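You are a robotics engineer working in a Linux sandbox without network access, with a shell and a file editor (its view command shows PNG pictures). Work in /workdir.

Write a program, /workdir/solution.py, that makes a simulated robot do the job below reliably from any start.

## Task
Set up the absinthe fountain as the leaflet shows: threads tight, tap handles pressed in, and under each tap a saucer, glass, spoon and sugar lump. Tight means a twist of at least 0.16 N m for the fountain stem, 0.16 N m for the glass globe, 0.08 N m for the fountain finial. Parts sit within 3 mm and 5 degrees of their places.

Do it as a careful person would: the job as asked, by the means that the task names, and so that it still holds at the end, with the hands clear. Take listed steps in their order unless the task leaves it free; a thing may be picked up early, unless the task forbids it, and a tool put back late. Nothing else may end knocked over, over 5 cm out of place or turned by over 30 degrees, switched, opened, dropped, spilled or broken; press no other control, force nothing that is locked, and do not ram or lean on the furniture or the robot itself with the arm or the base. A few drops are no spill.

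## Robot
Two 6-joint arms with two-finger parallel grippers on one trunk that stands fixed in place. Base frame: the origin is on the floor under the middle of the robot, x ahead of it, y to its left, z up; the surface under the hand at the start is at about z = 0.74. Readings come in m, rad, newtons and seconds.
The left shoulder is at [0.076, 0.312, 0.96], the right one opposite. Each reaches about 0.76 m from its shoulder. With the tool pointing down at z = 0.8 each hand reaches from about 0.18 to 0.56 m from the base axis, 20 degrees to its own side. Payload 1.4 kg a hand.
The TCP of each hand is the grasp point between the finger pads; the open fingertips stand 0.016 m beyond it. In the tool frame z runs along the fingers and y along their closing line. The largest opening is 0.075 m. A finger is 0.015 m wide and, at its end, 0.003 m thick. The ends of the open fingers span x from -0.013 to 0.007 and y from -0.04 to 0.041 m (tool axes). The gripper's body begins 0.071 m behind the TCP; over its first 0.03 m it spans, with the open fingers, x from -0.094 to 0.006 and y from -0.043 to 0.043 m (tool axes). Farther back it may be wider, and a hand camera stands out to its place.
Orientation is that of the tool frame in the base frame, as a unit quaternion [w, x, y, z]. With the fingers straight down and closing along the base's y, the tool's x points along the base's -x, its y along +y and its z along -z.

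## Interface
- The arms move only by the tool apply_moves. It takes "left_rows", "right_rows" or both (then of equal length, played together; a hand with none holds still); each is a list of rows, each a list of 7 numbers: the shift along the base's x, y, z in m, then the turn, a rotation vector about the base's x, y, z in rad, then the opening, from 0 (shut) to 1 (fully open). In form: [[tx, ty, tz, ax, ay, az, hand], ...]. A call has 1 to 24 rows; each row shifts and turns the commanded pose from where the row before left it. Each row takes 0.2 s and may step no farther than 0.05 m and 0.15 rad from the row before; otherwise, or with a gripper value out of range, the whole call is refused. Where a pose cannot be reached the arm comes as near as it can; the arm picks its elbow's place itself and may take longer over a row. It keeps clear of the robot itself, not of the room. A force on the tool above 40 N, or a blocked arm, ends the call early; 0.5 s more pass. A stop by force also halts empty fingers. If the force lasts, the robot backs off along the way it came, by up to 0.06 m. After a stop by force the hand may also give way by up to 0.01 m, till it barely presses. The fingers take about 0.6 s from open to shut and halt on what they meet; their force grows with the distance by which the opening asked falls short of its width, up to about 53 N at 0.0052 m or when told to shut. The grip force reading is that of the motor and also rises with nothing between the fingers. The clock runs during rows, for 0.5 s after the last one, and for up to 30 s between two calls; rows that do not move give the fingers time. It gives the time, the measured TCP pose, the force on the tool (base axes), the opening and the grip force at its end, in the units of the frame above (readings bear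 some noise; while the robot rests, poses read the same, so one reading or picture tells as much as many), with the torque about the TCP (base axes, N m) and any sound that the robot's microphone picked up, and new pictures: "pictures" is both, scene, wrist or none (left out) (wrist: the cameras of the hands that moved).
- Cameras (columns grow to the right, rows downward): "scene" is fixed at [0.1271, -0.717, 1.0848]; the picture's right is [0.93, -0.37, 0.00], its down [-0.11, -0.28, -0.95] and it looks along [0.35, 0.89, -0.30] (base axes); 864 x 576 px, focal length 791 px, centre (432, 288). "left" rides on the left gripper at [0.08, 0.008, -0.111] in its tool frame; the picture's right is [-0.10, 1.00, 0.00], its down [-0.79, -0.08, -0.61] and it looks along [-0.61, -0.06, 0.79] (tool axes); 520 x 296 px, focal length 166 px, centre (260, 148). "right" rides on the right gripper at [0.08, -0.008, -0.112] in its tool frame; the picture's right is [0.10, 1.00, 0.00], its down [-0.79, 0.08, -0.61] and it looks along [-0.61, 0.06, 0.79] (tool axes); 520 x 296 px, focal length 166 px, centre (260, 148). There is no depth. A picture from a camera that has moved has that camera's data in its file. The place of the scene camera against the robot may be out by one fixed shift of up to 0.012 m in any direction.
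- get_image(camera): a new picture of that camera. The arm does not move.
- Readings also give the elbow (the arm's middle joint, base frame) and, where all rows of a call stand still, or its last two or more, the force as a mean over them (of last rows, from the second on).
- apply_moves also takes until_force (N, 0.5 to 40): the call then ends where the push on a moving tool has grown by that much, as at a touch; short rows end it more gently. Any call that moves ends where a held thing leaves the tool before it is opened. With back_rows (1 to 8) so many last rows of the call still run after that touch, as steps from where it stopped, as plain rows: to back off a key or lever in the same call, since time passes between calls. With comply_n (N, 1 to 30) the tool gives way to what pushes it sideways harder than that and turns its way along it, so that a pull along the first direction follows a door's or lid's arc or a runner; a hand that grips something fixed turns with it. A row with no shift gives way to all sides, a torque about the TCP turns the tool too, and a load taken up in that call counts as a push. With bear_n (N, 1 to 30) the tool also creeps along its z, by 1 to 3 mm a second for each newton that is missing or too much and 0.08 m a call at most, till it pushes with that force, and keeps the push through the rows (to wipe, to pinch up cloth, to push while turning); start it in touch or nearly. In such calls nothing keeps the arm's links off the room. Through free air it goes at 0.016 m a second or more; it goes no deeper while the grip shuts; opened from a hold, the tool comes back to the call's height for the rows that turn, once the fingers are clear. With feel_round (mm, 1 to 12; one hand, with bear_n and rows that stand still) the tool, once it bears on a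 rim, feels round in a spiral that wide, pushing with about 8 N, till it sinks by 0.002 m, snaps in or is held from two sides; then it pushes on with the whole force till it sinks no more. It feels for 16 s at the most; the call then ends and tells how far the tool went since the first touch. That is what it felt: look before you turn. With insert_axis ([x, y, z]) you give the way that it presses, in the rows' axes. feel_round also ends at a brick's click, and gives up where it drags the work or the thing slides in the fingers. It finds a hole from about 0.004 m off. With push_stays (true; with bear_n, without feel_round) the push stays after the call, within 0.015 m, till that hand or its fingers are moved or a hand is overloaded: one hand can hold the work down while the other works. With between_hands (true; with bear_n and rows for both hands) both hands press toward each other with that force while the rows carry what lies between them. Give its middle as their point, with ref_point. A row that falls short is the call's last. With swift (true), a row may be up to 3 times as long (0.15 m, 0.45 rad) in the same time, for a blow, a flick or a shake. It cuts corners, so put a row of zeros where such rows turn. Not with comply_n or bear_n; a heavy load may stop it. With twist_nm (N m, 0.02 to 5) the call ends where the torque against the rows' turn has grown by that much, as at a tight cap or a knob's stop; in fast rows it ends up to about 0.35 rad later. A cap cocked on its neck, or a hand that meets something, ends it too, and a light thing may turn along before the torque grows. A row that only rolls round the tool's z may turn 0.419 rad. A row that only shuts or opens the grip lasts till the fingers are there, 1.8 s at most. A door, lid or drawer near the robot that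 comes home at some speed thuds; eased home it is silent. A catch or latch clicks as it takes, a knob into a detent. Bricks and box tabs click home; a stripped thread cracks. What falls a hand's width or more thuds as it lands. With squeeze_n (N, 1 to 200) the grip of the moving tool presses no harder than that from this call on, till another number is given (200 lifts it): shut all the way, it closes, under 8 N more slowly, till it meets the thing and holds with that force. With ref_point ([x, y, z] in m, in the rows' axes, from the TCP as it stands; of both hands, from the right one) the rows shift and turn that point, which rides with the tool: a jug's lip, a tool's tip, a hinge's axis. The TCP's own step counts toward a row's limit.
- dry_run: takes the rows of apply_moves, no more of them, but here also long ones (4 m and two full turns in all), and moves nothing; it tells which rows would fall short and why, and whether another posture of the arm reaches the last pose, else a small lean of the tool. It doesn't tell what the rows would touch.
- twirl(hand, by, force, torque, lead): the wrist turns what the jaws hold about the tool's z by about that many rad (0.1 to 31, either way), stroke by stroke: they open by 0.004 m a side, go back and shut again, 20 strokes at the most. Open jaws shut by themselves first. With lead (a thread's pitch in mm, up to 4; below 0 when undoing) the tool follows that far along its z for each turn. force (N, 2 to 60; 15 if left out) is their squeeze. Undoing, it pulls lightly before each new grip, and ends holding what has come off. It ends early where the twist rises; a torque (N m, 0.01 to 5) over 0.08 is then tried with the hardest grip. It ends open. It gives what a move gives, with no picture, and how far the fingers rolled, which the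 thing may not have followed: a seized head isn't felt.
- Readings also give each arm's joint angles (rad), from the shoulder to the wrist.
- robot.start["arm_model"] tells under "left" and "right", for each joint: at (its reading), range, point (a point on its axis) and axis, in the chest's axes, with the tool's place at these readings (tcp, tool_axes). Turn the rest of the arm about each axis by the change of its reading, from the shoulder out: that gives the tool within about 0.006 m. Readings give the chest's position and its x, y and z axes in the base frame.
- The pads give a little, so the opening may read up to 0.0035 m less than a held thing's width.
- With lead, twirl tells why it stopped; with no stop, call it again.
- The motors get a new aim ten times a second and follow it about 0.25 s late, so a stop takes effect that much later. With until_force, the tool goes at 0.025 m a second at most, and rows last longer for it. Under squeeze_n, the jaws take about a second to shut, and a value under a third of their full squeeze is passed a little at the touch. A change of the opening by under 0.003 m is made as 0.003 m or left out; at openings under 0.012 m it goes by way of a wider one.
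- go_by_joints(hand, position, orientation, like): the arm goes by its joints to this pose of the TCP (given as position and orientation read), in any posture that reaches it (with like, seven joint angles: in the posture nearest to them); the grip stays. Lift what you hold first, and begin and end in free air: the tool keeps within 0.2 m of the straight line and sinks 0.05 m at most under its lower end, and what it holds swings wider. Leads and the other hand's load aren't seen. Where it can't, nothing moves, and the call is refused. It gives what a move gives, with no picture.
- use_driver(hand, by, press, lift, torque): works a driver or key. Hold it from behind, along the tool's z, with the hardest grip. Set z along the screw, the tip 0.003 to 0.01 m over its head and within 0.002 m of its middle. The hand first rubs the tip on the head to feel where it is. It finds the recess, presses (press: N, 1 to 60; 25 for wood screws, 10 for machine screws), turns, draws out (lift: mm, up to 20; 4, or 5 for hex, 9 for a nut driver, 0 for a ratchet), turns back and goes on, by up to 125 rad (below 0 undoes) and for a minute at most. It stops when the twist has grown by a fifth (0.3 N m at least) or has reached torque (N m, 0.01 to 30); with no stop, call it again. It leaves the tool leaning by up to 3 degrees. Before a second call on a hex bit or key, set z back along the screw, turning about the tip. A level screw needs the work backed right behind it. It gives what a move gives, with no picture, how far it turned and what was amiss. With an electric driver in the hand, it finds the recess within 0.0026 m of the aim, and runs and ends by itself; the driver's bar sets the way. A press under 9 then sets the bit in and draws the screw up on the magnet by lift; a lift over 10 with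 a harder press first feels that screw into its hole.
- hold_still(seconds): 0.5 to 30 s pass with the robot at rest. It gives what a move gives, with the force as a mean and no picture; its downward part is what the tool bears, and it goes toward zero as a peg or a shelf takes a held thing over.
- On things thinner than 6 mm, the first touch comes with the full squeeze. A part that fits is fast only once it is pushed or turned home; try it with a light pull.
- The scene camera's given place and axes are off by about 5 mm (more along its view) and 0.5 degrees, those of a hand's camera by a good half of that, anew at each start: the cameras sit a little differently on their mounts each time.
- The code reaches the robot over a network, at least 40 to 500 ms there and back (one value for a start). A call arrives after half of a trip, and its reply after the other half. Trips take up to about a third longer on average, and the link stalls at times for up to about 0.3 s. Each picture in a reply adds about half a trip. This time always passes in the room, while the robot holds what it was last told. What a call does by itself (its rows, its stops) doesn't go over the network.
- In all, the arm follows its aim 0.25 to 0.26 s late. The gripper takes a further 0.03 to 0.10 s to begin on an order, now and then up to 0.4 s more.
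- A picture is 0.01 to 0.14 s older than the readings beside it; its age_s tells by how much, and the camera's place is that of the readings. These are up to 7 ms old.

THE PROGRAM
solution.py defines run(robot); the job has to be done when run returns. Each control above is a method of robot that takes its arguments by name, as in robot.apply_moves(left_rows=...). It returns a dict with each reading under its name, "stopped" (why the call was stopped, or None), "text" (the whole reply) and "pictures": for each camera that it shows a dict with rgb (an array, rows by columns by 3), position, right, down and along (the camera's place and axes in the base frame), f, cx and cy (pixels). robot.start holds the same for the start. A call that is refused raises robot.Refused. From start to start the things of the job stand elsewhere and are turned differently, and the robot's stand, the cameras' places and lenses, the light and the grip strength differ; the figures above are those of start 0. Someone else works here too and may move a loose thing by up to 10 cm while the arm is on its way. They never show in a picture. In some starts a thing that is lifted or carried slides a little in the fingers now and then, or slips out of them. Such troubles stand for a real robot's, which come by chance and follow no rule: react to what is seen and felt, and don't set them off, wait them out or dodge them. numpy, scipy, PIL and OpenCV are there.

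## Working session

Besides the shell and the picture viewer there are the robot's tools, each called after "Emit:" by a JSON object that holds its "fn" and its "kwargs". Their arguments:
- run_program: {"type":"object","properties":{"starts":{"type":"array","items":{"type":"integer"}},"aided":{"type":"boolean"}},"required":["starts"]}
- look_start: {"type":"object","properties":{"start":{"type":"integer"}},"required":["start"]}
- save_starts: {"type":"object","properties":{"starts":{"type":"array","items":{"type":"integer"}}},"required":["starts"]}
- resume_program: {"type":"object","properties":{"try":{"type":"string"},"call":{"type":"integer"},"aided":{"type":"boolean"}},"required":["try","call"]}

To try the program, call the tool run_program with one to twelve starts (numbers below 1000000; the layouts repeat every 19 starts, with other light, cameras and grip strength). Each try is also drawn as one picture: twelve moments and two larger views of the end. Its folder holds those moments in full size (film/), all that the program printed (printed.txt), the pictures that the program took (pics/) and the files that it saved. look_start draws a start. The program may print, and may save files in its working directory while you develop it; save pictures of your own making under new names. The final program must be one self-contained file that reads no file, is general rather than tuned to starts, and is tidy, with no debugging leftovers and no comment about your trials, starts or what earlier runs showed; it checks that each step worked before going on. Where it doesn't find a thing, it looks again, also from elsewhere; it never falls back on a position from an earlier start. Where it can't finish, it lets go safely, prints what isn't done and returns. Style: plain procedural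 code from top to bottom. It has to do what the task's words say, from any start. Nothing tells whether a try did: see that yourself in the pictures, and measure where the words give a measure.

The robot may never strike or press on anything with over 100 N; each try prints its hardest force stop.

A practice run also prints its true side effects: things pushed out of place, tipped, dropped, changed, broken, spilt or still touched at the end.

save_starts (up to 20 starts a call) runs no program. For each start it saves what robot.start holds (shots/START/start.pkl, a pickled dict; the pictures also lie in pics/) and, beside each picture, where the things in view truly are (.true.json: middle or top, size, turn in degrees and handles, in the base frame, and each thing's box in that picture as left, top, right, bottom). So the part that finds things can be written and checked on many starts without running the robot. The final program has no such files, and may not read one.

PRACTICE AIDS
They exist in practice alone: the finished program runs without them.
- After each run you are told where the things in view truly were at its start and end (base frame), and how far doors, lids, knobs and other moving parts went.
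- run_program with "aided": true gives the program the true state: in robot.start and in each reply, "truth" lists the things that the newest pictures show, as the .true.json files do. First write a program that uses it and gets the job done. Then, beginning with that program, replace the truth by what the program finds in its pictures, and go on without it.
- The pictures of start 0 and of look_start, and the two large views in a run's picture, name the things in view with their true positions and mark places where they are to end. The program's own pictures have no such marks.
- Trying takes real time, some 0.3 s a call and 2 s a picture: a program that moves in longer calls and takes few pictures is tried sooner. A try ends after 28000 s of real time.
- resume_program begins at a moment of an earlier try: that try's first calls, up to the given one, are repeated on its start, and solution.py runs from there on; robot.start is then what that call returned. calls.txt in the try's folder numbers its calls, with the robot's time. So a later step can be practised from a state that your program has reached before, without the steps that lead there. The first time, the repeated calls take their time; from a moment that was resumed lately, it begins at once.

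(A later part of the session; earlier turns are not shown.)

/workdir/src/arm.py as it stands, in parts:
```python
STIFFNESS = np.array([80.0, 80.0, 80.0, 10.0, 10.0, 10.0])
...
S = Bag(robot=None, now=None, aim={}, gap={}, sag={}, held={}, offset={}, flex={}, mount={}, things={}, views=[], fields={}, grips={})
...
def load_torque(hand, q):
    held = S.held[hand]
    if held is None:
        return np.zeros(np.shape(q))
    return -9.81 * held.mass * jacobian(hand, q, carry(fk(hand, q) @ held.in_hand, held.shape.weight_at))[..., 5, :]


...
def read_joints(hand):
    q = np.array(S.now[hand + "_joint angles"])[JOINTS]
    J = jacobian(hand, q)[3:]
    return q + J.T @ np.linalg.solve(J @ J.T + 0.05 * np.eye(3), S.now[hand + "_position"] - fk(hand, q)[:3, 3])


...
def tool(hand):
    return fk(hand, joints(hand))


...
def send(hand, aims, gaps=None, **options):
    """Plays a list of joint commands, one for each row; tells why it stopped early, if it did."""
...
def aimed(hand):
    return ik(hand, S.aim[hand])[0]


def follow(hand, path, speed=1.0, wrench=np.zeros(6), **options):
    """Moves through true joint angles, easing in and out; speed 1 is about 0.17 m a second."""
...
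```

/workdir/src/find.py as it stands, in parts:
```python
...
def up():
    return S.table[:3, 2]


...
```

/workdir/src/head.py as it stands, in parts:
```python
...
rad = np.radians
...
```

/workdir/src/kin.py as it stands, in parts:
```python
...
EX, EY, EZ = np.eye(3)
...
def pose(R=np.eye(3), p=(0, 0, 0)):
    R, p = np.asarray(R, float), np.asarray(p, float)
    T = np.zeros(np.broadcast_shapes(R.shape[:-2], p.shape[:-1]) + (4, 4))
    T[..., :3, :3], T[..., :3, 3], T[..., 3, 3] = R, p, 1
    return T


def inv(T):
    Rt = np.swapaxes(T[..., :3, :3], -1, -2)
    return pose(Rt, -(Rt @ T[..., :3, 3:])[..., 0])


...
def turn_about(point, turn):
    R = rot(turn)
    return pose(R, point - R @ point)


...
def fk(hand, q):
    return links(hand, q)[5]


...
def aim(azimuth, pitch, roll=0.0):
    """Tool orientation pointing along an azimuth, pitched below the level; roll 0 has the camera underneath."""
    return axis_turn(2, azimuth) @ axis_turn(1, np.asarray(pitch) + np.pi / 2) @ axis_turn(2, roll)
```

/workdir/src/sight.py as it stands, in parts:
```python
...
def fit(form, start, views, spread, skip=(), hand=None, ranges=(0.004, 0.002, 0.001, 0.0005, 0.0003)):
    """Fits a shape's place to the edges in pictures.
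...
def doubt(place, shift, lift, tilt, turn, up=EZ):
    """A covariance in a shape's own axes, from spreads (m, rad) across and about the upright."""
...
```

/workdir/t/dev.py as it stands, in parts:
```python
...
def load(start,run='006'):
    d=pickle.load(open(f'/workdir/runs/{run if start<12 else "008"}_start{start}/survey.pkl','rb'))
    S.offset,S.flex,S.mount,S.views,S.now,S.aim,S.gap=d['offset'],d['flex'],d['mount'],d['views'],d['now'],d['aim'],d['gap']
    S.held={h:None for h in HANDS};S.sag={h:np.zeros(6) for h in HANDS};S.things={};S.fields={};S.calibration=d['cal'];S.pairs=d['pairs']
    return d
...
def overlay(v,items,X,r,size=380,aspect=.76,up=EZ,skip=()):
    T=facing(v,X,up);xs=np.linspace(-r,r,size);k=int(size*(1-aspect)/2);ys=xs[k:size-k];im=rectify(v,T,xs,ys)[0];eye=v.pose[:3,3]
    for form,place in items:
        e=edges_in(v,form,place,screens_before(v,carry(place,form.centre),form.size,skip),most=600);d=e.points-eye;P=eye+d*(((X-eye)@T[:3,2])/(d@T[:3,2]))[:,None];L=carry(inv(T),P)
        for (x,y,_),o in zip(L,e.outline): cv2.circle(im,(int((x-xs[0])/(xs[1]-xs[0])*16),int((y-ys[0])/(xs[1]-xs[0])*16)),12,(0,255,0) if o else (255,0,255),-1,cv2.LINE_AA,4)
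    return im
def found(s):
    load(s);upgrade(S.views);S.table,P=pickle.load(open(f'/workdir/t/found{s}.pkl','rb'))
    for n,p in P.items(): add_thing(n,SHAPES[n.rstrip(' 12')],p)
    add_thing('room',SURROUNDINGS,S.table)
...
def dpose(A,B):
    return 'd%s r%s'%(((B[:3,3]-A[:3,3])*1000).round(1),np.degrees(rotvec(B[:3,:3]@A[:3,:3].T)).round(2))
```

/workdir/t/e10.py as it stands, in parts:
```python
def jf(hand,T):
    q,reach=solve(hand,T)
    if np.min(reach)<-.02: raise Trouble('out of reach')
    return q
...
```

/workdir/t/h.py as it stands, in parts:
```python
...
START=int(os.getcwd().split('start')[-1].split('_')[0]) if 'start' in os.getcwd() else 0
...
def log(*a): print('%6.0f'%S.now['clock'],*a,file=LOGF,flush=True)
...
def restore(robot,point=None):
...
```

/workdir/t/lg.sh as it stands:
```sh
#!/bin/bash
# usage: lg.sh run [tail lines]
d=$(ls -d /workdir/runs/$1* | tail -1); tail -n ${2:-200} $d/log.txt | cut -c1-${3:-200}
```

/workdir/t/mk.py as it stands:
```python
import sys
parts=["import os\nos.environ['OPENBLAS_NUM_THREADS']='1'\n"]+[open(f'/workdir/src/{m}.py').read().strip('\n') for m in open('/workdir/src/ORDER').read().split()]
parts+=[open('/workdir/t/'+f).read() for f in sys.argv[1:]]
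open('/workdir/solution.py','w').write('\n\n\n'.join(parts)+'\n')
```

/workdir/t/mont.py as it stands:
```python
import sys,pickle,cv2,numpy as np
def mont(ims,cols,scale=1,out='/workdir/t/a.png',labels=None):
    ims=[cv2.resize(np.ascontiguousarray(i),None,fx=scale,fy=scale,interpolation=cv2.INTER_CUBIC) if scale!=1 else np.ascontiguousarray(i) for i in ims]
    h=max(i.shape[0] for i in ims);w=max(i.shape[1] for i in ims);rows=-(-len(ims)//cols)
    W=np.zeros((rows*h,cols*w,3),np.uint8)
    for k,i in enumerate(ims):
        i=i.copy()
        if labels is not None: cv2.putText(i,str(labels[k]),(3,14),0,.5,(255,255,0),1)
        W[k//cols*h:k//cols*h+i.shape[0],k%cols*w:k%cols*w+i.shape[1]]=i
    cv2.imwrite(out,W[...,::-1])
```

```bash
cd /workdir; t/lg.sh 020 | grep -v '#'; t/lg.sh 021 | grep -v '#'
```

```text
    36 move 0.55 20 [-0.1 -1.8 -0.8 -2.4 -0.   1.6] [ 0.   0.5 34.4]  [ 22.4  20.5  88.4  -7.3 109.3   5.9]
    39 move 0.45 30 [-0.2 -1.2 -0.4 -2.7 -0.3  0.5] [ 2.7 -0.4 22.8]  [  2.4  -2.6 100.8  12.9  90.4  -0.3]
    43 move 0.45 20 [-0.2 -1.5 -0.1 -4.  -0.3  0.6] [ 0.9 -0.5 29. ]  [  2.4  -7.6 113.2  -4.2  90.4  -0.4]
    46 move 0.45 5 [-0. -0.  0. -0. -0. -0.] [-0.1 -0.  -0. ] BLOCKED [  2.4  -9.3 130.4 -26.9  90.4  -0.4]
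    50 move 0.45 -5 [ 0.1 -1.3 -1.5 -5.9  0.1  0.1] [-4.5  0.1 47.3]  [  2.1  -8.7 139.1 -52.5  90.    0.1]
    54 move 0.55 5 [ 0.  -1.4 -2.2 -4.8  0.2  0. ] [-0.1 -0.6 51.6]  [  2.1  10.4 109.3 -32.2  89.9   0.2]
    57 move 0.6 15 [-0.1 -1.4 -2.1 -4.4  0.2  0.1] [ 4.2 -1.1 50.6]  [  2.2  23.4  89.3 -15.2  89.9   0.1]
    60 move 0.65 15 [ 0.  -1.6 -1.7 -4.9  0.2  0.1] [ 4.1 -0.1 52.5]  [  2.1  36.1  76.1 -14.6  89.9   0.1]
    64 move 0.65 0 [-0. -0.  0.  0.  0. -0.] [-0.  0.  0.] BLOCKED [  2.1  38.3  91.4 -38.5  90.1   0.1]
    66    still [ 0. -0.  0.  0.  0.  0.] [ 0.  -0.  -0.1] BLOCKED [  2.1  39.8  92.3 -33.1  90.1   0.1]
    68 move 0.7 0 [ -0.1  -1.   -4.4 -10.1  -0.5  -0.2] [ 4.2  0.5 92.4]  [  2.2  46.1  74.  -31.4  90.6   0.4]
    65 move 0.55 20 [-0.  -2.4 -0.8 -6.2  0.9 -0.5] [ 9.5  0.5 51. ]  [ 20.3  21.8  88.6   3.4 111.    6.7]
    69 move 0.45 30 [-0.1 -1.7 -1.1 -5.3 -0.4 -0.2] [12.4 -0.1 39.3]  [  0.2  -1.4 101.8  21.7  92.7  -0.7]
    72 move 0.45 20 [-0.3 -1.6 -1.1 -6.5 -0.4  0. ] [11.8 -0.6 45.9]  [  0.4  -6.8 114.4   5.   92.7  -0.9]
    76 move 0.45 5 [-0.1 -1.5 -1.4 -6.3  0.1 -0.1] [ 5.3 -0.7 48.5]  [  0.2 -10.  130.9 -23.7  92.2  -0.8]
    79 move 0.45 -5 [-0.1 -1.  -1.1 -6.8  0.   0.1] [ 1.6 -0.5 46.1]  [  0.2  -8.1 139.2 -43.9  92.2  -1. ]
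    83 move 0.55 5 [ 0.2 -1.6 -1.9 -5.5  0.   0.1] [ 5.2  1.6 53.5]  [ -0.   11.4 109.4 -24.2  92.2  -1. ]
    86 move 0.6 15 [ 0.1 -1.6 -1.9 -5.9  0.1  0. ] [11.   0.7 55.7]  [ 0.  24.4 89.4 -6.8 92.2 -0.9]
    89 move 0.65 15 [-0.4 -1.3 -1.8 -6.3  1.   0.1] [12.  -7.6 53.6]  [ 0.5 36.6 76.5 -6.4 91.3 -1. ]
    93 move 0.65 0 [ 0.1 -1.4 -1.2 -6.9  0.4 -0. ] [ 4.1  0.2 54.6]  [ -0.   36.7  90.6 -35.5  91.8  -0.9]
    96 move 0.7 0 [ 0.  0.  0. -0.  0.  0.] [-0.  0. -0.] BLOCKED [  0.8  40.4  85.4 -29.6  93.7  -1.5]
```

```bash
cd /workdir; cat > t/x14.py <<'E'
def main(robot):
    restore(robot,'/workdir/runs/017_start%d/cp_globe.pkl'%START);g=S.things['globe'];g.mass=.43;h='right';log(np.degrees(S.offset[h]))
    def rep(w,s):
        log(w,np.degrees(aimed(h)-read_joints(h)),(S.aim[h][:3,3]-S.now['right_position'])*1000,'BLOCKED' if s else '',np.array(S.now['right_position'])*1000)
        if s: q=read_joints(h);S.aim[h]=fk(h,q-load_torque(h,q)/STIFFNESS)
    go=lambda r,y,z,p,**o:follow(h,jf(h,pose(aim(0,rad(p)),(.06+r,y,z))),.8,**o)
    rep('in',go(.55,-.15,1.05,20))
    for o in (dict(comply_n=30),dict(swift=True),dict(twist_nm=5),dict(until_force=40),dict(ref_point=[0,0,.01]),{}):
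        rep('home',go(.55,-.25,1.08,25))
        rep(str(o),go(.65,-.25,1.05,0,**o))
        for k in range(2): rep('   still',send(h,[aimed(h)]*4,**o))
E
python3 t/mk.py h.py e10.py x14.py
```

```text
(no output)
```

Emit:
{"fn": "resume_program", "kwargs": {"try": "017_start1", "call": 20}}

```text
start 1: the program ran to its end; ended at 87 s after 25 calls; force stops 0; side effects: af globe is still touched; picture: runs/022_start1/film.png
truly, at the start (base frame, m): marble plinth middle [0.492, 0.233, 0.756], turned -90.0 degrees; tap bar middle [0.341, 0.214, 0.777], turned -90.0 degrees; rubber washer middle [0.346, 0.426, 0.757], turned -81.0 degrees; ice guard middle [0.595, -0.063, 0.796], turned 95.0 degrees; fountain lid middle [0.482, -0.031, 0.758], turned -32.0 degrees; bistro saucer middle [0.348, 0.733, 0.75], turned 97.0 degrees; absinthe glass middle [0.642, 0.68, 0.802], turned 104.0 degrees; absinthe spoon middle [0.471, 0.603, 0.753], turned 177.0 degrees; sugar lump middle [0.459, -0.26, 0.752], turned -135.0 degrees; bistro saucer middle [0.499, 0.732, 0.75], turned 138.0 degrees; absinthe glass middle [0.655, 0.778, 0.802], turned -13.0 degrees; absinthe spoon middle [0.468, 0.523, 0.753], turned 177.0 degrees; sugar lump middle [0.442, -0.29, 0.752], turned -105.0 degrees; fountain stem middle [0.649, 0.481, 0.76], turned -57.0 degrees; glass globe middle [0.7, -0.074, 0.81], turned -86.0 degrees; fountain finial middle [0.419, -0.176, 0.751], turned -164.0 degrees
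truly, at the end (base frame, m): marble plinth middle [0.492, 0.233, 0.756], turned -90.0 degrees; tap bar middle [0.341, 0.214, 0.777], turned -90.0 degrees; rubber washer middle [0.346, 0.426, 0.757], turned -81.0 degrees; ice guard middle [0.595, -0.063, 0.796], turned 95.0 degrees; fountain lid middle [0.482, -0.031, 0.758], turned -32.0 degrees; bistro saucer middle [0.348, 0.733, 0.75], turned 97.0 degrees; absinthe glass middle [0.642, 0.68, 0.802], turned 104.0 degrees; absinthe spoon middle [0.471, 0.603, 0.753], turned 177.0 degrees; sugar lump middle [0.459, -0.26, 0.752], turned -135.0 degrees; bistro saucer middle [0.499, 0.732, 0.75], turned 138.0 degrees; absinthe glass middle [0.655, 0.778, 0.802], turned -13.0 degrees; absinthe spoon middle [0.468, 0.523, 0.753], turned 177.0 degrees; sugar lump middle [0.442, -0.29, 0.752], turned -105.0 degrees; fountain stem middle [0.649, 0.481, 0.76], turned -57.0 degrees; glass globe middle [0.69, -0.228, 0.908], turned -113.0 degrees; fountain finial middle [0.419, -0.176, 0.751], turned -164.0 degrees
```

```bash
cd /workdir; t/lg.sh 022 | grep -v 'was blocked'
```

```text
    32 [-2.   0.6  0.2  4.3 -0.  -0.3]
    36 in [ 0.  -1.9 -0.8 -2.9  0.2  1.3] [ 0.5  0.8 36.9]  [ 617.5 -125.7 1092.5]
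    37 home [-0.2 -1.8 -0.7 -3.2 -0.2  0.7] [ 0.8 -0.7 35.6]  [ 622.5 -226.8 1120.7]
    40 {'comply_n': 30} [-0. -0.  0. -0.  0.  0.] [-0. -0. -0.] BLOCKED [ 710.3 -224.  1056.5]
    42    still [-0.  0.  0. -0.  0. -0.] [ 0.1 -0.  -0. ] BLOCKED [ 704.4 -224.6 1009.8]
    44    still [-0.  -1.9 -1.4 -5.4  0.1 -0. ] [ 6.   0.7 54.4]  [ 704.4 -224.6 1009.9]
    46 home [ 0.2 -2.  -2.3 -3.5  0.4  0.2] [ 3.5  1.6 51.8]  [ 619.8 -229.1 1104.5]
    49 {'swift': True} [ 0.  0.  0. -0.  0.  0.] [ 0. -0. -0.] BLOCKED [ 705.  -225.  1040.7]
    50    still [-0.  0. -0.  0.  0. -0.] [-0.  -0.1  0.1] BLOCKED [ 698.  -225.5  995.2]
    52    still [-0.  -1.8 -1.4 -5.3  0.1 -0. ] [ 7.3  0.8 53. ]  [ 698.  -225.5  995.3]
    54 home [ 0.2 -2.  -2.2 -3.7  0.4  0. ] [ 3.5  1.8 51.9]  [ 619.8 -229.3 1104.4]
    57 {'twist_nm': 5} [ 0. -0.  0. -0.  0. -0.] [-0.1 -0.  -0.1] BLOCKED [ 704.8 -224.3 1040. ]
    59    still [-0.  0. -0.  0.  0. -0.] [0.1 0.1 0. ] BLOCKED [ 697.4 -224.9  994.9]
    60    still [ 0.  -1.8 -1.4 -5.3  0.1 -0. ] [ 7.5  0.9 52.9]  [ 697.4 -224.9  994.9]
    62 home [ 0.3 -1.9 -2.4 -3.8  0.4 -0.1] [ 4.3  2.6 52.1]  [ 619.  -230.1 1104.2]
    67 {'until_force': 40} [-0.  0.  0. -0.  0. -0.] [0.1 0.1 0. ] BLOCKED [ 705.3 -225.1 1040.5]
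    69    still [-0.  0.  0. -0.  0.  0.] [ 0.  0. -0.] BLOCKED [ 698.1 -225.7  995.2]
    70    still [-0.  -1.8 -1.4 -5.3  0.1 -0. ] [ 7.4  0.9 52.8]  [ 698.1 -225.7  995.4]
    72 home [ 0.3 -1.8 -2.6 -3.4  0.5  0.2] [ 3.8  2.3 51.6]  [ 619.5 -229.8 1104.7]
    75 {'ref_point': [0, 0, 0.01]} [ 0. -0.  0. -0.  0.  0.] [ 0.1 -0.   0. ] BLOCKED [ 709.7 -224.3 1041.3]
    77    still [ 0. -0.  0.  0.  0.  0.] [-0.  0.  0.] BLOCKED [ 702.5 -224.9  995.5]
    79    still [ 0.  -1.9 -1.4 -5.3  0.1 -0. ] [ 7.3  0.9 53.4]  [ 702.4 -224.9  995.5]
    81 home [ 0.1 -1.8 -2.6 -3.4  0.2  0. ] [ 4.3  0.8 51.9]  [ 619.  -228.3 1104.4]
    84 {} [ 0.  0. -0.  0.  0. -0.] [-0. -0. -0.] BLOCKED [ 704.8 -224.7 1039.9]
    86    still [ 0. -0.  0. -0.  0.  0.] [ 0.1  0.  -0. ] BLOCKED [ 697.5 -225.8  994.3]
    87    still [-0.  -1.8 -1.4 -5.3  0.1 -0. ] [ 7.6  0.9 52.9]  [ 697.5 -225.8  994.3]
```

```bash
cd /workdir
cat > t/q3.py <<'E'
exec(open('/workdir/t/dev.py').read())
found(5);V=pickle.load(open('/workdir/runs/017_start5/views.pkl','rb'));t=S.things['saucer 2']
r=fit(t.shape,t.pose,V[:2],doubt(t.pose,.003,.001,.01,.1,up()),[t.name]);t.pose=r.place
H=inv(V[1].tool)@t.pose;print('tool in saucer',inv(H)[:3,3]*1000,inv(H)[:3,:3])
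c=np.array([0,0,.012]);out=[]
for a in range(-40,41,8):
  for b in (-12,0,12):
    s=turn_about(c,rad(a)*EX+rad(b)*EY)@H;r=fit(t.shape,s,[V[2]],np.diag(np.square([.08]*3+[.005]*3)),[t.name],hand='left',ranges=(.006,.004,.003,.002,.001,.0005));out.append((r.support,a,b,r))
out.sort(key=lambda o:-o[0])
for s,a,b,r in out[:4]: print('%.2f'%s,a,b,dpose(H,r.place),inv(r.place)[:3,3]*1000,inv(r.place)[:3,2])
r=out[0][3];v=V[2]
ims=[overlay(v,[(t.shape,v.tool@r.place)],(v.tool@r.place)[:3,3],.075,600,skip=[t.name]),overlay(V[1],[(t.shape,t.pose)],t.pose[:3,3],.075,600,skip=[t.name])]
mont(ims,2)
E
python3 t/q3.py
```

```text
tool in saucer [-57.689  -3.45   21.815] [[ 0.062 -0.578  0.814]
 [-0.997 -0.006  0.072]
 [-0.037 -0.816 -0.577]]
0.33 0 12 d[ 1.8 -1.6 -2.8] r[3.03 7.9  5.38] [-54.451 -10.861  21.555] [ 0.763  0.205 -0.614]
0.32 0 0 d[ 0.5 -2.5  0.5] r[ 2.68 -0.48  0.53] [-58.543  -2.726  22.817] [ 0.786  0.063 -0.615]
0.31 0 -12 d[-0.7 -3.   1.9] r[ 2.49 -8.48 -4.85] [-59.653   6.289  23.338] [ 0.785 -0.075 -0.616]
0.30 8 0 d[ 0.3 -2.9  0.2] r[ 2.37 -0.16  0.49] [-58.712  -3.18   21.996] [ 0.789  0.068 -0.61 ]
```

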